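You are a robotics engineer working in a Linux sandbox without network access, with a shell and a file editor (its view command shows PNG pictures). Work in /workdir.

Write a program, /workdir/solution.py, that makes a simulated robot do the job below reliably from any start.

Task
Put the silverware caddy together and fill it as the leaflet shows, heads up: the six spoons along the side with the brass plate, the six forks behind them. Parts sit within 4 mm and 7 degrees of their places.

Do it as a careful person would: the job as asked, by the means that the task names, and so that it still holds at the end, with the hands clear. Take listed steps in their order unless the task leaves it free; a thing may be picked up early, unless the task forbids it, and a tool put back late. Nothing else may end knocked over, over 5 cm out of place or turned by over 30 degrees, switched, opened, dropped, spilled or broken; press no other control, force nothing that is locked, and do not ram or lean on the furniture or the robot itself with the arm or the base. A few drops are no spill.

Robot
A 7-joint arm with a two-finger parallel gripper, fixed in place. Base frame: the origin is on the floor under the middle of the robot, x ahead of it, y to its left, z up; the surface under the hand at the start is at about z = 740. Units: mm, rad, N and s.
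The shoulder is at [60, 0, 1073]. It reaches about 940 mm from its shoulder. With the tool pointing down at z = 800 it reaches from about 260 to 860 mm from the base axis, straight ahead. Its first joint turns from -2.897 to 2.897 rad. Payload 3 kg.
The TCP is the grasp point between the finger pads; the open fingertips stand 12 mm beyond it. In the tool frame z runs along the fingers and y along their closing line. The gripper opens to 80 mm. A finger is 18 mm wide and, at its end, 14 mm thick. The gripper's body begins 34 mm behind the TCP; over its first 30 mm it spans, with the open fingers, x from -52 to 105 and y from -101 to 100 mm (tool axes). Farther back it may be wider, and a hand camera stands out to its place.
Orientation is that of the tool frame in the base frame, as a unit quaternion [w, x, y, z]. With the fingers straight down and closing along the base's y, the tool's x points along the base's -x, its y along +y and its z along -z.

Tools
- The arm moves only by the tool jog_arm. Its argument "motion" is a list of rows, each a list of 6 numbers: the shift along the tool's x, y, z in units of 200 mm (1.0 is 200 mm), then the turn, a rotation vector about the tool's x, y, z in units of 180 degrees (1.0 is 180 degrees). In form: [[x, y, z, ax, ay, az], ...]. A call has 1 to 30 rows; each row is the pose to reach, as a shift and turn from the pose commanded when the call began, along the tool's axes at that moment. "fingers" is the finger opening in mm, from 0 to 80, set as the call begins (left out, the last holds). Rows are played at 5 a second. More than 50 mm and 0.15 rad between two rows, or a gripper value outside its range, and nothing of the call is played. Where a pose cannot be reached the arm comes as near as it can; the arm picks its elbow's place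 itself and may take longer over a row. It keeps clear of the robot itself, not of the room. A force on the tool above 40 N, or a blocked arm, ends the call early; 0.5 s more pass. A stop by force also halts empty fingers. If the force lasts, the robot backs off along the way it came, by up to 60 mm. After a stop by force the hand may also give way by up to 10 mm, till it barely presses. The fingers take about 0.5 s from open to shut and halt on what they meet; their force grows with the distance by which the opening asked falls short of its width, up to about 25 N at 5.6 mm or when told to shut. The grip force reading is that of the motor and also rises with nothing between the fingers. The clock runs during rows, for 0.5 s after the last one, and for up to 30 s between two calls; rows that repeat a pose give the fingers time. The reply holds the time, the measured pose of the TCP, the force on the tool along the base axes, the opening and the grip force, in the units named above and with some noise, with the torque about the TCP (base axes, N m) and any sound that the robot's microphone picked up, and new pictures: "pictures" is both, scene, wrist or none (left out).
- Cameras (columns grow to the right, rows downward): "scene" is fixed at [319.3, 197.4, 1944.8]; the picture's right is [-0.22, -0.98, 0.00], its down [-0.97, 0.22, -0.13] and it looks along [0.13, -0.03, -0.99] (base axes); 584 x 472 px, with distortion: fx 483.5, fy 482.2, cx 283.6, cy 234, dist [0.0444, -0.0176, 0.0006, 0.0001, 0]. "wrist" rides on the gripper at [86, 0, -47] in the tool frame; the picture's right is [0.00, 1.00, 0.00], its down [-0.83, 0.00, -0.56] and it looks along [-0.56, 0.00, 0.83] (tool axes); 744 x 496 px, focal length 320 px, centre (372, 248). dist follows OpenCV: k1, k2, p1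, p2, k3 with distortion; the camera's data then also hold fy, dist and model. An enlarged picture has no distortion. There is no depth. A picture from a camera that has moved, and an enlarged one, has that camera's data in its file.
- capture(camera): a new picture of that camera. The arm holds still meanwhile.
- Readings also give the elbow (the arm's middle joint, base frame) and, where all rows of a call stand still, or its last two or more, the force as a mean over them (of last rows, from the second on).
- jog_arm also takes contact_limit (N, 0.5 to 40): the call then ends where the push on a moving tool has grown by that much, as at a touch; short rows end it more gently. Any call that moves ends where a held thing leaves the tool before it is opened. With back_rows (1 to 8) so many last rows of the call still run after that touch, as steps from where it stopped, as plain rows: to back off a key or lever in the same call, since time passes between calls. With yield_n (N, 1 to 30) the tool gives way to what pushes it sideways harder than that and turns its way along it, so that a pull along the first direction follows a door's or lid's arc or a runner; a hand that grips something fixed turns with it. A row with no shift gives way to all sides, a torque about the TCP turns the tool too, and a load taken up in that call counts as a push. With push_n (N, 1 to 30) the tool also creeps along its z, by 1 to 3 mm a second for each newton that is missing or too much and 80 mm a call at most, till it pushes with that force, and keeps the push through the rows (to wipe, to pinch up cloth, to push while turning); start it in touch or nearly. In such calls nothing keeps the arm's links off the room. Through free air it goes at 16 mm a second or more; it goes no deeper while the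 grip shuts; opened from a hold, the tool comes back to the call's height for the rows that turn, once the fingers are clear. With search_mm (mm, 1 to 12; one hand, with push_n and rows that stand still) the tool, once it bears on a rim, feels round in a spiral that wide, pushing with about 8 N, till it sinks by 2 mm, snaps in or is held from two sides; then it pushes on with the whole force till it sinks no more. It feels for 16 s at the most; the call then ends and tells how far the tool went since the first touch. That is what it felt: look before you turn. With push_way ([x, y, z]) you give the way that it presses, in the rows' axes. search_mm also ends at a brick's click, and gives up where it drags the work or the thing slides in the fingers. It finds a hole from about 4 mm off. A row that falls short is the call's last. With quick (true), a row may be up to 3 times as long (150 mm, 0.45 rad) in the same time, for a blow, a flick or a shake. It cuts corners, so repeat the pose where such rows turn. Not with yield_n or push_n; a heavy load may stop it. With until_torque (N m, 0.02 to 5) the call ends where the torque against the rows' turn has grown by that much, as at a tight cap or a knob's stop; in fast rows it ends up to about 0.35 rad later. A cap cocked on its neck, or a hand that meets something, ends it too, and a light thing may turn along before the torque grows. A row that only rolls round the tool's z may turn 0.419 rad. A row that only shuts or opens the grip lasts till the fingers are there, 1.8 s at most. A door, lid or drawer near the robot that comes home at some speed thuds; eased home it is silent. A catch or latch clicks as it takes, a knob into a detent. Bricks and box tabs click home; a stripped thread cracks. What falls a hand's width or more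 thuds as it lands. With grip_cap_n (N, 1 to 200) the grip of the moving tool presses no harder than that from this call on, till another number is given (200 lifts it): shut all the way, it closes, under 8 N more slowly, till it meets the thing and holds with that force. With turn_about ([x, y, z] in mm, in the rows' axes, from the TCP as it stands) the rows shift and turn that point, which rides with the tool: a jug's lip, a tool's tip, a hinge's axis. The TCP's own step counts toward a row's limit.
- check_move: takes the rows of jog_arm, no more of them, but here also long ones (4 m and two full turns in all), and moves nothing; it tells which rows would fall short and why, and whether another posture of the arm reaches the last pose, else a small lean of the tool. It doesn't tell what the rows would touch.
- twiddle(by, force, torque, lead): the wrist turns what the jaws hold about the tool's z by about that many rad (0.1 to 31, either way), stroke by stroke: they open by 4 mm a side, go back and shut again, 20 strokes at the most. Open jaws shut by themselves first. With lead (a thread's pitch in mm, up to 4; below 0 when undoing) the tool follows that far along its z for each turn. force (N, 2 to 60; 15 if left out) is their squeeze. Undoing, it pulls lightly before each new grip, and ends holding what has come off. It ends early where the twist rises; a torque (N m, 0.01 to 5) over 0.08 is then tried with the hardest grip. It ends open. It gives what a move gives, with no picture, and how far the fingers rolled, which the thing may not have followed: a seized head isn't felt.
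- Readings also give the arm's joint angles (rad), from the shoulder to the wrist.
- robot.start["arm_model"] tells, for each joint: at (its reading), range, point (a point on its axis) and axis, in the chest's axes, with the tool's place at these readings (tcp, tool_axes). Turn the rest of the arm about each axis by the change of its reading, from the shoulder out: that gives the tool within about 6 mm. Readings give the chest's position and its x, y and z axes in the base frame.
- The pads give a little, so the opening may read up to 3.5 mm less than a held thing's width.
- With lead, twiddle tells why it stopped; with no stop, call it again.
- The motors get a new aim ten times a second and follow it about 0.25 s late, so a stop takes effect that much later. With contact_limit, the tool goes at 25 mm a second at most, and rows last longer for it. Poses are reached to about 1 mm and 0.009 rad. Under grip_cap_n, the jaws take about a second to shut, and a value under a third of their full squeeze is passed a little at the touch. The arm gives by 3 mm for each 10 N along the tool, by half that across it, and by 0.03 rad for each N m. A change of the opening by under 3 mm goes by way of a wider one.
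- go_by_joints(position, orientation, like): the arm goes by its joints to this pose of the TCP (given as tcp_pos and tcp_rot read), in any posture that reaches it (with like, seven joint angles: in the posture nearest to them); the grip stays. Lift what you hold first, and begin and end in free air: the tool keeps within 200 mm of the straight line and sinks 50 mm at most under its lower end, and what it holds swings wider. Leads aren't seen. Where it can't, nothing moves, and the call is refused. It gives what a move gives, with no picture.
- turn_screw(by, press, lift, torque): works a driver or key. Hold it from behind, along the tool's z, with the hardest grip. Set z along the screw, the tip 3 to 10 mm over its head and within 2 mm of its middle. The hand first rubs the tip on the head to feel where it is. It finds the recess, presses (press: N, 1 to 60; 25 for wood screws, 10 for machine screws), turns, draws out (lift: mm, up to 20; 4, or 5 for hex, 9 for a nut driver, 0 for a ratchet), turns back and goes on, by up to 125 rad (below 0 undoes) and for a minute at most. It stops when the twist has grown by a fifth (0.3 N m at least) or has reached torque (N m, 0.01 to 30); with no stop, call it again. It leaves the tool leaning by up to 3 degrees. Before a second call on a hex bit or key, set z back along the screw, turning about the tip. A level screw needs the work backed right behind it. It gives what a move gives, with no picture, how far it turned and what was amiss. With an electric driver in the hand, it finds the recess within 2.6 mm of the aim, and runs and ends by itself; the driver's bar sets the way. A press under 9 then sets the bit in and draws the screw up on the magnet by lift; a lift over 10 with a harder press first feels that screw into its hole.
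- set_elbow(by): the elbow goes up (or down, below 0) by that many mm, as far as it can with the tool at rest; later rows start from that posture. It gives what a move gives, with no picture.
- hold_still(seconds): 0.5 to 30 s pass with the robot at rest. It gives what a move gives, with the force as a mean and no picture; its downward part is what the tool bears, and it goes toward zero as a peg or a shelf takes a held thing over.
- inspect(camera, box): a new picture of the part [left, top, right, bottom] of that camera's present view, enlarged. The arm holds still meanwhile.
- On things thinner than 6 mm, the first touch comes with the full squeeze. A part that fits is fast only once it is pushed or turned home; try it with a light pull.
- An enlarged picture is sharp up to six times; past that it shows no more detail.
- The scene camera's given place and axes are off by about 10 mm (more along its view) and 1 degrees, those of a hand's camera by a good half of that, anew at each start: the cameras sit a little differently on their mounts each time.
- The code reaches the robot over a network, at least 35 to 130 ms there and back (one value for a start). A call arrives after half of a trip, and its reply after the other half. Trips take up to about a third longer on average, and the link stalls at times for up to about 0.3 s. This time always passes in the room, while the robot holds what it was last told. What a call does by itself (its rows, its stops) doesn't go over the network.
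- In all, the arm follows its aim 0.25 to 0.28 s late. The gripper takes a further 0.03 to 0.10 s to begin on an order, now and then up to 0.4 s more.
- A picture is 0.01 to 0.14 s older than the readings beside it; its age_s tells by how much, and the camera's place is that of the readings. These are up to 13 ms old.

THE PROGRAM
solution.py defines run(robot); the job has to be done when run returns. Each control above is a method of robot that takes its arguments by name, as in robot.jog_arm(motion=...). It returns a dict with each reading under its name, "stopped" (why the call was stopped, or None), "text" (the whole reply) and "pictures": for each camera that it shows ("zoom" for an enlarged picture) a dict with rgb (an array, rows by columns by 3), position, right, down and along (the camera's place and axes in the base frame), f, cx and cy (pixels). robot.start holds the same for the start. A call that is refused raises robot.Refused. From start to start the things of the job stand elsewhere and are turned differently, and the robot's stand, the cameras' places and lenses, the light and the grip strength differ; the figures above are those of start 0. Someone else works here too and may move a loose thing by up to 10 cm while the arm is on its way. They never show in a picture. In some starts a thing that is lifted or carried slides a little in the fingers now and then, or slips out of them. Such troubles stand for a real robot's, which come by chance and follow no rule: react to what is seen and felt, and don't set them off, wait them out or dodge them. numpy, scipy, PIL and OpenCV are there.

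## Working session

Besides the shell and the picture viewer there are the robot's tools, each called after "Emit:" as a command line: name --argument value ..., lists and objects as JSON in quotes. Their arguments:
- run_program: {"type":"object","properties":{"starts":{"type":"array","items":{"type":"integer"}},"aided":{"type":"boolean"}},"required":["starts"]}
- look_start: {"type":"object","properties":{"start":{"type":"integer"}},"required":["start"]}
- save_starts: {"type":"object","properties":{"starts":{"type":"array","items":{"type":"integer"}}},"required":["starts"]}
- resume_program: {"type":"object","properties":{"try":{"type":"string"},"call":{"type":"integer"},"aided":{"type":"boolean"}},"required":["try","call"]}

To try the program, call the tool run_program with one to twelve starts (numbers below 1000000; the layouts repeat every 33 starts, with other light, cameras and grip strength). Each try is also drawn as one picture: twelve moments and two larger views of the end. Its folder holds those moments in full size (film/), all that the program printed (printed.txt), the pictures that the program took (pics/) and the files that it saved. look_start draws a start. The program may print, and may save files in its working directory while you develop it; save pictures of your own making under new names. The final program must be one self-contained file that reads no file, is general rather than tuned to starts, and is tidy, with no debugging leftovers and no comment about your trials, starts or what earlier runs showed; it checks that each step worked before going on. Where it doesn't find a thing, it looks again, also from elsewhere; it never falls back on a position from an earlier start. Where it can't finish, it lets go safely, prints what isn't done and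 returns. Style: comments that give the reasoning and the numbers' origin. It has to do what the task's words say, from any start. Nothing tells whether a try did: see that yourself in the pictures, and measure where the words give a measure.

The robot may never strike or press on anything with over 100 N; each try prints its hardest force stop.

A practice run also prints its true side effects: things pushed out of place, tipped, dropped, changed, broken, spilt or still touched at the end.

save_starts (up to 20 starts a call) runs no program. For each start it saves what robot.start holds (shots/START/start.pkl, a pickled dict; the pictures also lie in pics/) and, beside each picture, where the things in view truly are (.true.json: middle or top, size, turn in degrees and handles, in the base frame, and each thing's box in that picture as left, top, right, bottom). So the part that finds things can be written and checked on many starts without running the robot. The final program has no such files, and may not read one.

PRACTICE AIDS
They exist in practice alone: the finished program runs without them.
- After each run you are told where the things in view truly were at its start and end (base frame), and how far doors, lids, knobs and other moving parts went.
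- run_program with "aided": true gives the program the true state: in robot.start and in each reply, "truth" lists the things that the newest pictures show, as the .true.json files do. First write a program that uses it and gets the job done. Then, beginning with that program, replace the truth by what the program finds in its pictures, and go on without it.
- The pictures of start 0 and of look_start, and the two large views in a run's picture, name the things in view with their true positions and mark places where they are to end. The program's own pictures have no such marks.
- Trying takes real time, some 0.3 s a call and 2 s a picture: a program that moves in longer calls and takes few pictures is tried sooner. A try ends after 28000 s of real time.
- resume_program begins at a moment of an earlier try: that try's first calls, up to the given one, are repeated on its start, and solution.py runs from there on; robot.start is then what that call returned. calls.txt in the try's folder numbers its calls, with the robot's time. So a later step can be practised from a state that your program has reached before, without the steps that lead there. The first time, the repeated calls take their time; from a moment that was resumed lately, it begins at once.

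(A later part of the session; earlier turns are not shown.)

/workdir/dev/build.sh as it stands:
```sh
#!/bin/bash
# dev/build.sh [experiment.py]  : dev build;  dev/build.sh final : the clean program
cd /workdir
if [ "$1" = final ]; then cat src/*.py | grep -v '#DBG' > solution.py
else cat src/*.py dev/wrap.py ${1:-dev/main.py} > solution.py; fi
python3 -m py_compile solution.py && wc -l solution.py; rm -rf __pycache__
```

```bash
cd /workdir; cat src/a_kit.py src/b_see.py
```

```text
"""Build the silverware caddy and fill it, in the order of the leaflet.

The hand camera is first calibrated on the caddy's base. Then the two ends go
into the slots, the two rails onto the pegs, the forks into the row away from
the brass plate and the spoons into the row beside it.

Cutlery lies flat but has to go in upright, and between the rows there is no
room for a level hand. So each piece is taken by its handle, stood up in a
corner hole that a level hand can reach, taken again from above by its head,
and set in its place from there.

Every part is looked for afresh before it is gripped, measured in the hand
before it is fitted, and looked at in its place afterwards.

Lengths are in mm. Poses are 4 x 4 matrices in the robot's base frame.
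"""

import itertools

import cv2
import numpy as np
from scipy.ndimage import map_coordinates
from scipy.spatial import ConvexHull
from scipy.spatial.transform import Rotation

UP = np.array([0.0, 0.0, 1.0])


class Trouble(Exception):
    """A step did not go as planned; the message says what was seen or felt."""


# ---------------------------------------------------------------- poses

def shift(x=0.0, y=0.0, z=0.0):
    pose = np.eye(4)
    pose[:3, 3] = x, y, z
    return pose


def turn(x=0.0, y=0.0, z=0.0):
    """Rotation by a rotation vector in degrees."""
    pose = np.eye(4)
    pose[:3, :3] = Rotation.from_rotvec([x, y, z], degrees=True).as_matrix()
    return pose


def twist(six):
    """Pose from a shift in mm and a rotation vector in degrees."""
    return shift(*six[:3]) @ turn(*six[3:])


def inverse(pose):
    return np.linalg.inv(pose)


def carry(pose, points):
    """Points given in the frame of the pose, in the outer frame."""
    return np.asarray(points, float) @ pose[:3, :3].T + pose[:3, 3]


def rotation_vector(pose):
    return Rotation.from_matrix(pose[:3, :3]).as_rotvec(degrees=True)


def norm(vectors):
    return np.linalg.norm(vectors, axis=-1)


def wrap(angle, period=360.0):
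    return (angle + period / 2) % period - period / 2


def heading(vector):
    return np.degrees(np.arctan2(vector[1], vector[0]))


def direction(angle):
    return turn(z=angle)[:3, 0]


def angle_between(a, b):
    return np.degrees(np.arctan2(norm(np.cross(a, b)), np.dot(a, b)))


def placed_at(pose, point):
    """The same orientation at another point."""
    return shift(*(point - pose[:3, 3])) @ pose


# ---------------------------------------------------------------- the kit
# All sizes were measured on the parts in enlarged, rectified pictures.

# Weights on red, green and blue that make a surface stand out from its
# surroundings. They are used on differences across an edge, so that neither
# the brightness nor the colour cast of a camera matters.
RED = np.array([1.0, -1.0, 0.0])
CRIMSON = np.array([1.0, -1.5, 0.5])    # red paint, but not orange wood
GREEN = np.array([-1.0, 1.0, 0.0])
WOOD = np.array([1.0, 0.0, -1.0])
DARK = np.array([-1.0, -1.0, -1.0]) / 3
PINE = np.array([GREEN, DARK / 3])      # either will do: at a glancing angle the green paint is just dark


class Solid:
    """A convex lump of a part: its faces, and points along its edges."""

    def __init__(self, corners, colour=None, spacing=3.0):
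        corners = np.array(corners, float)
        hull = ConvexHull(corners)
        self.colour = colour
        self.corners = corners[hull.vertices]
        self.faces = np.unique(hull.equations.round(4), axis=0)
        rows = []
        for face, neighbours in enumerate(hull.neighbors):
            for k, other in enumerate(neighbours):
                first, second = hull.equations[[face, other], :3]
                if other < face or first @ second > 0.9999:
                    continue
                a, b = corners[np.delete(hull.simplices[face], k)]
                count = int(np.ceil(norm(b - a) / spacing))
                for part in (np.arange(count) + 0.5) / count:
                    rows.append([a + part * (b - a), (b - a) / norm(b - a), first, second])
        self.points, self.tangents, self.first, self.second = np.array(rows).transpose(1, 0, 2)

    def entry(self, eye, points, margin=0.0):
        """Where rays from the eye enter the solid: 1 at their point, inf for a miss."""
        room = margin - (self.faces[:, :3] @ eye + self.faces[:, 3])
        rate = (points - eye) @ self.faces[:, :3].T
        crossing = room / np.where(abs(rate) < 1e-9, 1e-9, rate)
        enter = np.where(rate < 0, crossing, 0.0).max(1)
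        leave = np.where(rate < 0, np.inf, crossing).min(1)
        return np.where(enter < leave, enter, np.inf)


class Shape:
    """A part: convex solids, and the rims of the holes in its top face."""

    def __init__(self, solids, rims=()):
        self.solids = solids
        self.corners = np.vstack([solid.corners for solid in solids])
        self.points = np.vstack([self.corners] + [solid.points for solid in solids])
        self.low, self.high = self.corners.min(0), self.corners.max(0)
        self.middle = (self.low + self.high) / 2
        self.box = Solid(list(itertools.product(*zip(self.low, self.high))), spacing=500)
        self.rims = np.vstack(rims) if rims else np.zeros((0, 2, 3))


def block(xs, ys, zs, colour=None):
    return Solid(list(itertools.product(xs, ys, zs)), colour)


def lathe(profile, colour=None, x=0.0, sides=20):
    """A round solid along z, from pairs of radius and height."""
    ring = [direction(angle) for angle in np.arange(sides) * 360 / sides]
    return Solid([r * way + [x, 0, z] for r, z in profile for way in ring], colour)


def plate(outline, faces, colour=None):
    """A flat solid, from pairs of half width and height, between two values of y."""
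    return Solid([(side * x, y, z) for x, z in outline for side in (-1, 1) for y in faces], colour)


def strip(profile):
    """Sheet steel 1.8 mm thick, from triples of half width, y and height."""
    return Solid([(side * x, y + face, z) for x, y, z in profile for side in (-1, 1) for face in (-0.9, 0.9)])


def round_rim(x, y, z, radius):
    angles = np.arange(20) * 18
    return np.array([[radius * direction(a) + [x, y, z], direction(a + 90)] for a in angles])


def slot_rim(x):
    long = [[[x + side * 6.5, y, 0], [0, 1, 0]] for side in (-1, 1) for y in range(-15, 16, 3)]
    short = [[[x + dx, side * 18.5, 0], [1, 0, 0]] for side in (-1, 1) for dx in (-3, 0, 3)]
    return np.array(long + short, float)


HOLES_X = (-110.0, -66.0, -22.0, 22.0, 66.0, 110.0)   # along the base, 44 apart
ROW_Y = {"spoon": -34.0, "fork": 34.0}                # the brass plate is on the side of -y
SLOT_X = 147.0
BASE_HEIGHT = 26.0
SOCKET_DEPTH = 12.0
TENON = 15.0
SHOULDER_HEIGHT = 52.0      # the rails rest on the ends this far over the base
PEG_TOP = 69.0
RAIL_THICKNESS = 12.0
HOLDER_HEIGHT = 21.0
HANDLE_RADIUS = 7.5
HANDLE_LENGTH = 94.0
CUTLERY = ("fork", "spoon")

# Each part's kind, x and y on the base, in the order of the leaflet.
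PLACES = ([("end", x, 0.0) for x in (-SLOT_X, SLOT_X)] + [("rail", 0.0, ROW_Y[kind]) for kind in CUTLERY]
          + [(kind, x, ROW_Y[kind]) for kind in CUTLERY for x in HOLES_X])
HOLES = PLACES[4:]

# Origin in the middle of the top face.
BASE = Shape([block((-165, 165), (-62, 62), (-BASE_HEIGHT, 0), DARK)],
             [round_rim(x, y, 0, 9.25) for x in HOLES_X for y in ROW_Y.values()]
             + [slot_rim(-SLOT_X), slot_rim(SLOT_X)])

# Origin in the middle of the body's underside, x along its width.
END = Shape([plate([(55.7, 0), (55.7, 12), (48.5, SHOULDER_HEIGHT)], (-6, 6), PINE),
             plate([(17.3, SHOULDER_HEIGHT), (7.7, 73.5)], (-6, 6), PINE),
             plate([(13.8, 73.5), (5, 94.5)], (-6, 6), PINE),
             plate([(9.5, 94.5), (0.2, 119)], (-6, 6), PINE),
             block((-18, 18), (-6, 6), (-TENON, 0))]
            + [lathe([(4, SHOULDER_HEIGHT), (4, PEG_TOP)], x=y, sides=10) for y in ROW_Y.values()])

END_CENTRE = np.array([0, 0, 36.0])     # of its green face


def green_skin():
    """An end's green body built of cells: their bare faces' middles from its centre, and normals as long as their areas."""
    def inside(point):
        return any((solid.faces @ np.append(point, 1) < 0).all() for solid in END.solids if solid.colour is PINE)

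    cell = np.array([7.4, 12, 7.4])
    middles = filter(inside, cell * [(x, 0, z + 0.5) for x in range(-8, 9) for z in range(16)])
    faces = [(middle + way * cell / 2 - END_CENTRE, way * cell.prod() / cell)
             for middle in middles for way in np.vstack([np.eye(3), -np.eye(3)]) if not inside(middle + way * cell)]
    return np.swapaxes(faces, 0, 1)


END_SKIN = green_skin()

# The wooden block that an end stands in at first, in the frame of that end.
HOLDER = Shape([block((-40, 40), (-31, 31), (-HOLDER_HEIGHT, 0))])

# Origin in the middle of the underside, x along its length.
RAIL = Shape([block((-160, 160), (-15, 15), (0, RAIL_THICKNESS), WOOD)],
             [round_rim(x, 0, RAIL_THICKNESS, 9.25) for x in HOLES_X]
             + [round_rim(x, 0, RAIL_THICKNESS, 5) for x in (-SLOT_X, SLOT_X)])

# Origin at the handle's end, z toward the head, the hollow side toward -y.
HANDLE = lathe([(4.5, 0), (6.8, 1.2), (7.4, 3.5), (7.4, HANDLE_LENGTH)], RED)
STEM = [HANDLE, lathe([(7.5, HANDLE_LENGTH), (7.5, 101.3), (6.1, 105.1), (3.9, 107.8)]),
        strip([(2.9, -0.6, 108), (2.9, -0.8, 133)])]
FORK = Shape(STEM + [strip([(4.1, -0.7, 132.5), (9, 0.7, 140.2), (11.7, 1.5, 146), (11.7, 1.7, 154.5)]),
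                     strip([(11.7, 1.7, 154.5), (11.4, 0.5, 167)]),
                     strip([(11.4, 0.5, 167), (11.1, -1.9, 178), (10.6, -5, 190)])])
SPOON = Shape(STEM + [Solid([(17.7 * size * x * (1 - 0.07 * z), y, max(156.6 + 28.1 * size * z, 130.2))
                             for size, y in ((1, -2.8), (1, -0.4), (0.7, 2), (0.35, 4.1))
                             for x, z, _ in map(direction, np.arange(7.5, 360, 15))])])

# A piece on a table at z = 0, hollow side up, its head toward x.
LYING = shift(z=HANDLE_RADIUS) @ turn(z=-90) @ turn(x=-90)

SHAPES = {"base": BASE, "end": END, "holder": HOLDER, "rail": RAIL, "fork": FORK, "spoon": SPOON,
          "handle": Shape(STEM[:2]), "fork head": Shape(FORK.solids[2:]), "spoon head": Shape(SPOON.solids[2:])}


def seat_of(place):
    """The pose, in the base's frame, of the part that belongs in a place."""
    kind, x, y = place
    if kind == "end":
        return shift(x, y) @ turn(z=90)
    return shift(x, y, SHOULDER_HEIGHT if kind == "rail" else -SOCKET_DEPTH)


class Thing:
    """A part, where it is believed to be, and from what distance it was measured (inf: only glimpsed)."""

    def __init__(self, kind, pose):
        self.kind, self.pose, self.distance = kind, pose, np.inf

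    @property
    def shape(self):
        return SHAPES[self.kind]

    @property
    def middle(self):
        return carry(self.pose, self.shape.middle)

    @property
    def points(self):
        return carry(self.pose, self.shape.points)

    @property
    def stands(self):
        return self.pose[2, 2] > 0.8

    def overlaps(self, other):
        """Whether the two can only be one and the same thing, seen twice."""
        if self.kind in CUTLERY and other.kind in CUTLERY:
            apart = carry(inverse(self.pose), carry(other.pose, [0, 0, HANDLE_LENGTH / 2]))
            return norm(apart[:2]) < 12 and abs(apart[2] - HANDLE_LENGTH / 2) < 80
        # An end that is only glimpsed may be taken for a lying one; two holders are 62 mm apart at least.
        if self.kind == other.kind == "end" and norm((self.middle - other.middle)[:2]) < 55:
            return True
        apart = abs(carry(inverse(self.pose), other.middle) - self.shape.middle)
        return self.kind == other.kind and apart[0] < 0.7 * self.shape.high[0] * 2 and norm(apart[1:]) < 25


FINGERTIP = 12.0        # beyond the TCP


def hand_boxes(opening):
    """The hand as boxes in the tool frame, each as its lowest and highest corner.

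    Fingertips, body width and camera reach are the robot's data. The fingers
    thicken from 14 to 27 mm toward the body, which is 64 mm deep but for a
    narrow middle; both were read from pictures of the hand.
    """
    boxes = [[(-33, -101, -100), (33, 101, -34)],
             [(-52, -20, -100), (105, 20, -34)],
             [(-75, -75, -200), (75, 75, -100)]]
    inner = opening / 2
    for half, thick, top, tip in ((9, 14, -7, 12), (10, 20, -15, -7), (11, 27, -34, -15)):
        boxes += [[(-half, inner, top), (half, inner + thick, tip)],
                  [(-half, -inner - thick, top), (half, -inner, tip)]]
    return np.array(boxes, float)


def gap(boxes, pose, points):
    """Least distance of the points from boxes that ride on the pose; below 0 inside."""
    local = carry(inverse(pose), points)
    local = local[norm(local) < 330]
    if not len(local):
        return np.inf
    outside = np.maximum(boxes[:, None, 0] - local, local - boxes[:, None, 1])
    return float((norm(np.maximum(outside, 0)) + np.minimum(outside.max(2), 0)).min())


# ---------------------------------------------------------------- seeing

# The hand camera in the tool frame as the robot's data give it. It really sits
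# up to a centimetre and a degree from there, which calibrate() measures.
NOMINAL_MOUNT = shift(86, 0, -47) @ turn(y=-34.1) @ turn(z=90)

# Added to colour values before a logarithm, so that the grain of nearly black
# pixels does not pass for colour.
BLACK_LEVEL = 12.0


class View:
    """One picture, with the pose that the tool and the fingers had in it."""

    def __init__(self, picture, tool, opening, mount, table):
        self.rgb = np.asarray(picture["rgb"], np.float32)
        self.size = np.array(self.rgb.shape[1::-1])
        self.focal = picture["f"]
        # The given centre counts from the picture's corner, arrays from the first pixel's middle.
        self.centre = np.array([picture["cx"], picture["cy"]]) - 0.5
        self.tool, self.mount, self.table = tool, mount, table
        outline = (0, 13), (15, 13), (28, -20), (28, -40), (0, -40)
        self.fingers = Shape([Solid([(x, way * (opening / 2 + y), z) for x in (-11, 11) for y, z in outline],
                                    spacing=50) for way in (-1, 1)])

    @property
    def camera(self):
        return self.tool @ self.mount

    def project(self, points):
        local = carry(inverse(self.camera), points)
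        return local[..., :2] / np.maximum(local[..., 2:], 1e-3) * self.focal + self.centre

    def onto(self, pixels, height):
        """The points at that height which these pixels show."""
        flat = (np.asarray(pixels, float) - self.centre) / self.focal
        rays = np.concatenate([flat, np.ones_like(flat[..., :1])], -1) @ self.camera[:3, :3].T
        eye = self.camera[:3, 3]
        return eye + rays * (height - eye[2]) / np.minimum(rays[..., 2:], -1e-3)

    def shows(self, points, others=(), border=3):
        """Which points are in the picture, and behind neither a finger nor one of the others."""
        pixels = self.project(points)
< truncated lines 370-533 >
...s=(), close=False):
    """Share of a thing's visible edge points with an edge within 1.5 pixels, and their number."""
    hits = []
    for view in views:
        _, _, offsets, found = measure_edges(view, thing, others, 2.5, close)
        hits.append(found & (abs(offsets) < 1.5))
    hits = np.concatenate(hits)
    return (hits.mean() if len(hits) else 0.0), len(hits)


def find_bars(view, colour, height, length, width, least):
    """Places and headings of flat bars of a colour, clearest first.

    The picture is laid out on the level of the bars. A bar has to stand out
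    from a strip on each of its four sides by the given least contrast, which
    keeps shadows, the floor and the table's edge from passing for one.
    """
    cell = width / 7 if width < 50 else 5.0
    count = int(900 / cell)
    origin = view.onto(view.centre - [0, 70], height)
    axis = (np.arange(count) - count / 2) * cell
    grid = origin + np.stack(np.broadcast_arrays(axis[None], axis[:, None], 0), -1)
    pixels = view.project(grid).astype(np.float32)
    flat = cv2.remap(view.tint(colour), pixels[..., 0], pixels[..., 1], cv2.INTER_LINEAR)
    known = view.shows(grid.reshape(-1, 3)).reshape(count, count).astype(np.float32)
    long, wide, strip = round(length / cell) | 1, round(width / cell) | 1, 3

    def mean(values, weights, size):
        share = cv2.blur(weights, size)
        return np.where(share > 0.3, cv2.blur(values, size) / np.maximum(share, 0.3), np.nan)

    def step(strips, extent, way, axis):
        inner, outer = (np.roll(strips, way * ((extent + k * strip) // 2), axis) for k in (-1, 1))
        return inner - outer

    best = np.zeros((count, count), np.float32)
    best_heading = np.zeros_like(best)
    for angle in np.arange(0, 180, min(4, 45 * width / length)):
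        matrix = cv2.getRotationMatrix2D((count / 2, count / 2), angle, 1)
        layers = [cv2.warpAffine(image, matrix, (count, count)) for image in (flat * known, known)]
        lengthwise, crosswise = mean(*layers, (long, strip)), mean(*layers, (strip, wide))
        sides = np.minimum(*(step(lengthwise, wide, way, 0) for way in (-1, 1)))
        # A tip that is out of sight counts for the least contrast.
        tips = sum(np.nan_to_num(step(crosswise, long, way, 1), nan=least) for way in (-1, 1))
        score = np.nan_to_num((2 * sides + tips) / 4 * (sides > least / 2))
        score = cv2.warpAffine(score, matrix, (count, count), flags=cv2.WARP_INVERSE_MAP | cv2.INTER_LINEAR)
        best_heading[score > best] = angle
        best = np.maximum(best, score)

    bars = []
    while best.max() > least and len(bars) < 14:
        cell_at = np.unravel_index(best.argmax(), best.shape)
        pose = shift(*grid[cell_at]) @ turn(z=best_heading[cell_at])
        bars.append(pose)
        local = abs(carry(inverse(pose), grid))
        best[(local[..., 0] < length) & (local[..., 1] < width * 0.9)] = 0
    return bars


def best_fit(views, kind, poses, freedom=FLAT, others=(), reaches=(8, 5, 3, 2), enough=0.85):
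    """Fit a part from each first guess in turn; the best result and its agreement."""
    best, best_share = None, -1.0
    for pose in poses:
        thing = Thing(kind, pose)
        share, count = fit(views, thing, freedom, others=others, reaches=reaches)
        share *= count >= 25
        if share > best_share:
            best, best_share = thing, share
        if share >= enough:
            break
    return best, best_share


def distinct(scored):
    """From pairs of agreement and thing, the things, best first and none twice."""
    things = []
    for _, thing in sorted(scored, key=lambda pair: -pair[0]):
        if not any(thing.overlaps(other) for other in things):
            things.append(thing)
    return things


def set_level(views, thing, heights, others):
    """A free fit is only good to a few mm; a thing within 5 of resting level at one of these heights does so exactly."""
    x, y, z = thing.pose[:3, 3]
    height = min(views[0].table + np.array(heights), key=lambda height: abs(height - z))
    level = Thing(thing.kind, shift(x, y, height) @ turn(z=heading(thing.pose[:3, 0])))
    if norm(level.points - thing.points).max() < 5:
        thing.pose = level.pose
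        fit(views, thing, others=others, reaches=(3, 2))


def find_long_part(view, kind, others=(), rises=(0,), slopes=(0,)):
    """Bases or rails that lie at about one of these heights over the table and one of these slopes, best match first.

    The long sides of a bar are easy to match, but its short ones are easily
    taken for a neighbour's. So it is slid along its length until the holes
    match too.
    """
    shape = SHAPES[kind]
    length, width, height = shape.high - shape.low
    colour = shape.solids[0].colour
    found = []
    for bar in find_bars(view, colour, view.table + height + np.median(rises), length, width, 0.25)[:3]:
        guesses = []
        for rise, slope in itertools.product(rises, slopes):
            top = view.onto(view.project(bar[:3, 3]), view.table + height + rise)
            thing = Thing(kind, placed_at(bar, top) @ turn(y=slope) @ shift(z=-shape.high[2]))
            fit([view], thing, (0, 30, 0, 0, 0, 15), thing.pose, others, reaches=(12, 6))
            guesses += [thing.pose @ shift(x) for x in np.arange(-36, 37, 3)]
        guesses.sort(key=lambda pose: -agreement([view], Thing(kind, pose), others)[0])
        freedom = (5, 5, 8, 1, 1, 2) if len(rises) > 1 else FLAT
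        thing, share = best_fit([view], kind, guesses[:3], freedom, others, reaches=(4, 3, 2))
        thing.scores = share  #DBG
        if share > 0.7:
            thing.distance = view.distance(thing, others)
            found.append((share, thing))
            if kind == "base":
                break
    return distinct(found)


def find_rails(view, others, fallen):
    """Rails on the table; one that has fallen may also lie on the base, over its edge, or on the ends."""
    if not fallen:
        return find_long_part(view, "rail", others)
    levels = 0, BASE_HEIGHT, BASE_HEIGHT + SHOULDER_HEIGHT
    rails = find_long_part(view, "rail", others, (*levels, BASE_HEIGHT / 2), (0, -9, 9))
    for rail in rails:
        set_level([view], rail, levels, others)
    return rails


def green_map(view, others):
    """What it is worth to an end to cover each pixel: 1 for green, 0 where a finger or a known end is in the way.

    The rest costs only half, since the paint loses its colour at a glancing angle.
    """
    marks = np.where(view.tint(GREEN) > view.table_tint(GREEN) + 0.13, 1, -0.5).astype(np.float32)
    for pose, shape in [(view.tool, view.fingers)] + [(other.pose, END) for other in others if other.kind == "end"]:
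        for solid in shape.solids:
            pixels = np.clip(view.project(carry(pose, solid.corners)), -5000, 5000)
            outline = cv2.convexHull(pixels.round().astype(np.int32))
            cv2.fillConvexPoly(marks, outline, 0)
            cv2.polylines(marks, [outline], True, 0, 7)
    return cv2.GaussianBlur(marks, (0, 0), 1.5)


def green_covered(view, marks, turns, places):
    """For an end in each of many poses: what the pixels that it covers are worth, and their number."""
    points, normals = END_SKIN
    back = inverse(view.camera)
    x, y, z = np.moveaxis(back[:3, :3] @ turns.as_matrix() @ points.T + carry(back, places)[..., None], 1, 0)
    facing = turns.inv().apply(view.camera[:3, 3] - places) @ normals.T - (points * normals).sum(1)
    scale = view.focal / np.maximum(z, 50)
    sizes = np.maximum(facing, 0) * scale * scale * scale / view.focal
    worth = cv2.remap(marks, np.float32(x * scale + view.centre[0]), np.float32(y * scale + view.centre[1]),
                      cv2.INTER_LINEAR)
    return np.array([(sizes * worth).sum(1), sizes.sum(1)])


def guess_end(views, others, middle):
    """Poses for an end within 400 mm of the middle that cover the most green, best first.

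    A thousand poses are strewn over the green, standing and lying, and the
    better ones climb by random steps. One picture cannot tell height from
    distance, so it only moves them over the table; two let them rise and tilt.
    """
    maps, chance = [green_map(view, others) for view in views], np.random.default_rng(0)
    pixels = np.argwhere(maps[0] > 0.8)[:, ::-1]
    pixels = pixels[norm(views[0].onto(pixels, middle[2]) - middle) < 400]
    if len(pixels) < 100:
        return []
    lying, free = np.arange(1000) % 2, len(views) > 1
    heights = np.where(lying, 6, HOLDER_HEIGHT + END_CENTRE[2]) + free * chance.uniform(-6, 30, 1000)
    places = views[0].onto(chance.choice(pixels, 1000), views[0].table + heights[:, None])
    turns = Rotation.from_euler("xz", np.column_stack([90 * lying, chance.uniform(0, 360, 1000)]), degrees=True)
    for count, stride in zip(np.geomspace(80, 8, 12).astype(int), np.geomspace(14, 1.5, 12)):
        worth, size = sum(green_covered(view, marks, turns, places) for view, marks in zip(views, maps))
        # Only the best step of each pose goes on, so that unlike poses stay in the race.
        family = 1 if len(worth) == 1000 else 12
        best = worth.reshape(-1, family).argmax(1) + np.arange(0, len(worth), family)
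        best = best[np.argsort(-worth[best])[:count]]
        poses = [shift(*places[k]) @ turn(*turns[k].as_rotvec(degrees=True)) @ shift(*-END_CENTRE)
                 for k in best if worth[k] > 0.4 * size[k]]
        guess_end.q = worth[best[0]] / size[best[0]]  #DBG
        steps = chance.normal(0, stride, (count, 12, 6)) * [1, 1, free, free, free, 1] * np.linspace(0, 1, 12)[:, None]
        steps, best = steps.reshape(-1, 6), best.repeat(12)
        places, turns = places[best] + steps[:, :3], Rotation.from_rotvec(steps[:, 3:], degrees=True) * turns[best]
    return poses


def find_ends(views, others, middle):
    """The ends that are not among the others, however they stand or lie.

    From straight above an end is a thin strip that gives its place only roughly.
    """
    found = []
    while len(found) + sum(other.kind == "end" for other in others) < 2:
        known = others + found
        guesses = guess_end(views, known, middle)
        if not guesses:
            break
        end, share = best_fit(views, "end", guesses[:5], FLAT if len(views) == 1 else (10,) * 6, known,
                              reaches=(10, 6, 4, 3, 2), enough=0.8)
        raw = end.pose  #DBG
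        # It may stand on the table, in a holder, in a slot or on the base.
        set_level(views, end, (TENON, HOLDER_HEIGHT, BASE_HEIGHT, BASE_HEIGHT + TENON), known)
        end.scores = np.array([share, guess_end.q])  #DBG
        if len(views) > 1: print("end", end.scores, end.middle, raw[2, 3] - end.pose[2, 3], angle_between(raw[:3, 2], UP))  #DBG
        if share > 0.7:
            end.distance = min(view.distance(end, known) for view in views)
        else:
            end.pose = guesses[0]
        found.append(end)
    return found


def lying_pose(point, angle):
    """Cutlery lying hollow side up, with its handle's end at the point and its head toward the angle."""
    return shift(*point) @ turn(z=angle - 90) @ turn(x=-90)


def find_cutlery(view, others=()):
    """Forks and spoons lying on the table."""
    found = []
    for bar in find_bars(view, RED, view.table + HANDLE_RADIUS, HANDLE_LENGTH, 2 * HANDLE_RADIUS, 0.35):
        way = heading(bar[:3, 0])
        thing = Thing("fork", lying_pose(carry(bar, [-HANDLE_LENGTH / 2, 0, 0]), way))
        share, count = fit([view], thing, frame=shift(*bar[:3, 3]), others=others, reaches=(6, 4, 3, 2))
        if share < 0.7 or count < 60:
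            continue
        # A handle looks alike from both ends; the steel tells where the head is, and of what kind.
        about = shift(*carry(thing.pose, [0, 0, HANDLE_LENGTH / 2]))
        poses = thing.pose, about @ turn(z=180) @ inverse(about) @ thing.pose
        thing = max((Thing(kind, pose) for kind in CUTLERY for pose in poses),
                    key=lambda piece: steel_edges(view, piece, others))
        thing.distance = view.distance(thing, others)
        found.append(thing)
    return found


def steel_edges(view, piece, others):
    """How clearly the picture shows the sides of this piece's ferrule, neck and head, each from 0 to 1, summed.

    The head counts only up to its widest part, since tines blur into the table.
    """
    points, tangents = map(np.vstack, zip(*(contour(view, solid, piece.pose) for solid in piece.shape.solids[1:])))
    keep = view.shows(points, others) & (abs(tangents @ piece.pose[:3, 2]) > 0.6)
    offsets, contrast = find_edges(view, *edge_normals(view, points, tangents), None, 2.5)
    clear, along = np.minimum(contrast / 0.3, 1) * (abs(offsets) < 1.8), carry(inverse(piece.pose), points)[:, 2]
    stretches = [keep & (low < along) & (along < high) for low, high in ((94, 108), (108, 129), (133, 160))]
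    # A hidden stretch counts for something between bare table and steel.
    return sum(clear[stretch].mean() if stretch.sum() > 3 else 0.25 for stretch in stretches)


def shows_handle(view, seat, others):
    """Whether a handle sticks out of the rail over this seat; None if the picture cannot tell."""
    sight = carry(inverse(seat), view.camera[:3, 3]) - [0, 0, 86]
    points = carry(seat, [HANDLE_RADIUS * direction(heading(sight)) + z * UP for z in range(80, 92, 2)])
    others = [other for other in others if norm(other.pose[:3, 3] - seat[:3, 3]) > 5]
    # From nearly straight above, the ferrule covers the paint.
    if angle_between(sight, UP) < 25 or not view.shows(points, others).all():
        return None
    # The paint gives 0.45 to 1, wood and slate at most 0.15.
    return bool(np.median(np.log(view.colours(view.project(points)) + BLACK_LEVEL) @ CRIMSON) > 0.3)


def identify(views, piece, others):
    """The true kind of a piece that stands in the caddy, and how far it is turned from the pose given."""
    # It may lean by 3 degrees about the point midway between socket and rail.
    pivot, handle = piece.pose @ shift(z=45), Thing("handle", piece.pose)
    fit(views, handle, (1.5, 1.5, 0, 2, 2, 0), pivot, others, (6, 4, 3, 2), close=True)

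    def likelihood(option):
        guess = Thing(option[0], handle.pose @ turn(z=option[1]))
        fit(views, guess, (0.3, 0.3, 0, 0.7, 0.7, 5), pivot, others, (4, 3, 2), close=True)
        share, _ = agreement(views, Thing(guess.kind + " head", guess.pose), others, close=True)
        scores[option] = round(float(share), 2)  #DBG
        # A wrong head matches some 0.3 worse; a near tie goes to what was expected.
        return share + 0.1 * (option == (piece.kind, 0))

    scores = {}  #DBG
    best = max(itertools.product(CUTLERY, range(-180, 180, 20)), key=likelihood)
    print("identify", piece.kind, best, scores[piece.kind, 0], sorted([(s, o) for o, s in scores.items() if o[0] != best[0] or abs(wrap(o[1] - best[1])) > 30])[-1], scores[best])  #DBG
    return best
```

```bash
cd /workdir; cp -r src src_041pre; dev/build.sh dev/x8.py; cat dev/x8.py; sed -n 44,215p src/b_see.py
```

```text
2058 solution.py
import random
def arm_drop(j, when, rng):
    """test only: lets go of the held part once on its way, when so many parts are fitted"""
    a = j.arm; follow = a.follow
    def f(poses, **o):
        if j.held and len(j.fitted) in when and o.get('picture') and len(poses) > 6:
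            when.remove(len(j.fitted)); k = rng.randrange(1, len(poses) - 3); follow(poses[:k]); print('DROP', j.held.kind, k, len(poses), (a.pose @ j.held.pose)[:3, 3])
            a.play(poses[k:k + 3], fingers=a.opening + 8); a.play([a.aim] * 3, fingers=0.0)
            raise Trouble('the move was stopped in row 1: the held thing left the tool')
        return follow(poses, **o)
    a.follow = f
_run = run; _Job = Job
def run(robot):
    global _t0, Job; _t0 = _time.time(); rng = random.Random()
    robot = Proxy(robot); b = _Job(robot); _state.update(job=b, spy=False); Job = lambda r: b
    full = b.to_do; b.to_do = lambda: [p for p in full() if p[0] not in CUTLERY]
    arm_drop(b, [0, 1, rng.choice([2, 3])], rng)
    try:
        _run(robot)
        builtins.print('left:', b.to_do(), 't', _state['t'])
    except Exception: print(traceback.format_exc()); builtins.print('EXC')
        """Which points are in the picture, and behind neither a finger nor one of the others."""
        pixels = self.project(points)
        shown = ((pixels > border) & (pixels < self.size - 1 - border)).all(-1)
        eye = self.camera[:3, 3]
        for pose, shape in [(self.tool, self.fingers)] + [(other.pose, other.shape) for other in others]:
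            back = inverse(pose)
            if shape.box.entry(carry(back, eye), carry(back, points[shown]), 1.5).min(initial=1) <= 0.97:
                for solid in shape.solids:
                    shown[shown] = solid.entry(carry(back, eye), carry(back, points[shown]), 1.5) > 0.97
        return shown

    def distance(self, thing, others=()):
        """How far off a thing is, as the plain camera would have to be; inf if part of it is hidden."""
        if self.shows(thing.points, others).mean() < 0.9:
            return np.inf
        return norm(thing.middle - self.camera[:3, 3]) * 320 / self.focal

    def colours(self, pixels):
        where = np.moveaxis(pixels[..., ::-1], -1, 0)
        return np.stack([map_coordinates(self.rgb[..., c], where, order=1, mode="nearest")
                         for c in range(3)], -1)

    def tint(self, colour):
        """For each pixel, how much it has of that colour."""
        return np.log(cv2.GaussianBlur(self.rgb, (0, 0), 0.8) + BLACK_LEVEL) @ colour.astype(np.float32)

    def table_tint(self, colour):
        """The tint of the table, which is the bluest large surface in this brown room."""
        coarse = self.rgb[::8, ::8].reshape(-1, 3)
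        bright = coarse[coarse[:, 2] >= np.percentile(coarse[:, 2], 80)]
        return np.log(np.median(bright, 0) + BLACK_LEVEL) @ colour


def find_edges(view, pixels, normals, colour, reach):
    """Search along the normals for the step from a colour to its surroundings.

    Without a colour any step will do. Gives its offset in pixels and its
    contrast, as a logarithmic ratio; 0 where there is no step.
    """
    steps = np.arange(-reach - 2, reach + 2.1, 0.5)
    line = pixels[:, None] + normals[:, None] * steps[:, None]
    along = normals[:, None, ::-1] * [1, -1]
    profile = sum(view.colours(line + k * along) for k in (-1, 0, 1)) / 3
    logs = np.log(profile + BLACK_LEVEL)
    slope = norm(profile[:, 1:-5] + profile[:, 2:-4] - profile[:, 4:-2] - profile[:, 5:-1])
    contrast = logs[:, :-6] - logs[:, 6:]
    likeness = 1.0
    if colour is None:
        contrast = norm(contrast) / np.sqrt(3)
    else:
        contrast = (contrast @ np.atleast_2d(colour).T).max(-1, initial=0)
        # A neighbour's edge may be the stronger one, but it has another hue on its inner side.
        hue = logs[:, :-6] @ WOOD
        likeness = 1 / (1 + ((hue - np.median(hue[:, 0])) / 0.25) ** 2)
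    # The contrast helps to choose the edge, but it peaks on the dark side of
    # it; the slope of the plain values places it without that bias.
    chosen = (slope * np.minimum(contrast, 1.0) * likeness).argmax(1)
    near = abs(np.arange(slope.shape[1]) - chosen[:, None]) <= 2
    best = np.clip((slope * near).argmax(1), 1, slope.shape[1] - 2)
    rows = np.arange(len(pixels))
    before, peak, after = (slope[rows, best + k] for k in (-1, 0, 1))
    between = np.clip((before - after) / np.minimum(before - 2 * peak + after, -1e-6), -1, 1) / 4
    return steps[3:-3][best] + between, contrast[rows, best] * (peak >= np.maximum(before, after))


def contour(view, solid, pose):
    """Points and tangents, in the base frame, of a solid's outline in this view."""
    sight = carry(inverse(pose), view.camera[:3, 3]) - solid.points
    on_outline = (sight * solid.first).sum(1) * (sight * solid.second).sum(1) < 0
    return carry(pose, solid.points[on_outline]), solid.tangents[on_outline] @ pose[:3, :3].T


def edge_normals(view, points, tangents):
    """Pixels of points on an edge, and the edge's normal in the picture there."""
    pixels = view.project(points)
    along = view.project(points + 0.1 * tangents) - pixels
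    return pixels, along[:, ::-1] * [1, -1] / np.maximum(norm(along), 1e-9)[:, None]


def measure_edges(view, thing, others, reach, close=False):
    """Compare the edges that a thing should show with the picture.

    For each point of its coloured outline and of its rims: the point, how its
    pixel moves along the edge's normal per mm, the offset in pixels of the
    edge that was found, and whether one was found at all. From close by, paint
    pales toward its outline but steel is clear, so any step on any lump counts.
    """
    back, eye = inverse(thing.pose), view.camera[:3, 3]
    coloured = [solid for solid in thing.shape.solids if close or solid.colour is not None]
    groups = []
    for solid in coloured:
        points, tangents = contour(view, solid, thing.pose)
        keep = view.shows(points, others)
        for other in thing.shape.solids:
            # A lump of the same colour spoils the outline even from behind.
            if other is not solid:
                alike = other.colour is solid.colour
                entry = other.entry(carry(back, eye), carry(back, points), -0.5 if not alike else 0.3 if close else 1.0)
                keep &= entry > (1e9 if alike else 0.97)
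        groups.append((points[keep], tangents[keep], solid))
    # Rims repeat, so they may only take part once the outline has the thing nearly in place.
    if len(thing.shape.rims) and reach <= 4 and carry(back, eye)[2] > thing.shape.high[2]:
        points = carry(thing.pose, thing.shape.rims[:, 0])
        keep = view.shows(points, others)
        groups.append((points[keep], thing.shape.rims[keep, 1] @ thing.pose[:3, :3].T, None))

    found = [(np.zeros((0, 3)), np.zeros((0, 3)), np.zeros(0), np.zeros(0, bool))]
    for points, tangents, solid in groups:
        if not len(points):
            continue
        pixels, normals = edge_normals(view, points, tangents)
        if solid is None:
            offsets, contrast = find_edges(view, pixels, normals, None, min(reach, 2.5))
        else:
            inward = carry(thing.pose, solid.corners.mean(0)) - points
            inward -= tangents * (inward * tangents).sum(1)[:, None]
            normals *= -np.sign(((view.project(points + 0.01 * inward) - pixels) * normals).sum(1))[:, None]
            offsets, contrast = find_edges(view, pixels, normals, None if close else solid.colour, reach)
        rate = np.stack([((view.project(points + 0.01 * axis) - pixels) * normals).sum(1)
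                         for axis in np.eye(3)], 1) / 0.01
        # 0.1 is a step of a tenth in brightness or colour, well over the grain.
        found.append((points, rate, offsets, contrast > 0.1))
    return [np.concatenate(column) for column in zip(*found)]


# How far a fit may move a thing: mm along and degrees about the axes of a frame.
FLAT = (30, 30, 0, 0, 0, 15)


def fit(views, thing, freedom=FLAT, frame=None, others=(), reaches=(10, 6, 3, 2), mount_freedom=None, close=False):
    """Move a thing until its edges lie on those in the pictures.

    Gives the share of its visible edges that then match, and their number.
    The thing turns about its middle unless a frame is given. With
    mount_freedom the camera's place on the hand is fitted along with it.
    """
    frame = shift(*thing.middle) if frame is None else frame
    spread = np.concatenate([freedom, np.zeros(6) if mount_freedom is None else mount_freedom]).astype(float)
    free = spread > 0
    moved = np.zeros(12)
    others = [other for other in others if other is not thing and norm(other.middle - thing.middle) < 400]
    for reach in reaches:
        rows, offsets = [], []
        for view in views:
            points, rate, offset, found = measure_edges(view, thing, others, reach, close)
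            parts = []
            for sign, axes in ((1, frame), (-1, view.camera)):
                local, push = carry(inverse(axes), points[found]), sign * rate[found] @ axes[:3, :3]
                parts += [push, np.radians(np.cross(local, push))]
            rows.append(np.hstack(parts)[:, free])
            offsets.append(offset[found])
        rows, offsets = np.vstack(rows), np.concatenate(offsets)
        step = np.zeros(12)
        # Least squares with Cauchy weights that narrow, so that edges of other things drop out.
        for scale in np.geomspace(reach, max(reach / 5, 0.4), 8):
            weight = 1 / (1 + ((offsets - rows @ step[free]) / scale) ** 2)
            normal = rows.T @ (rows * weight[:, None]) + np.diag(spread[free] ** -2)
            step[free] = np.linalg.solve(normal, rows.T @ (offsets * weight) - moved[free] / spread[free] ** 2)
        moved += step
        thing.pose = frame @ twist(step[:6]) @ inverse(frame) @ thing.pose
        for view in views:
            view.mount = view.mount @ twist(step[6:])
    return agreement(views, thing, others, close)


def agreement(views, thing, others=(), close=False):
    """Share of a thing's visible edge points with an edge within 1.5 pixels, and their number."""
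    hits = []
    for view in views:
        _, _, offsets, found = measure_edges(view, thing, others, 2.5, close)
        hits.append(found & (abs(offsets) < 1.5))
    hits = np.concatenate(hits)
```

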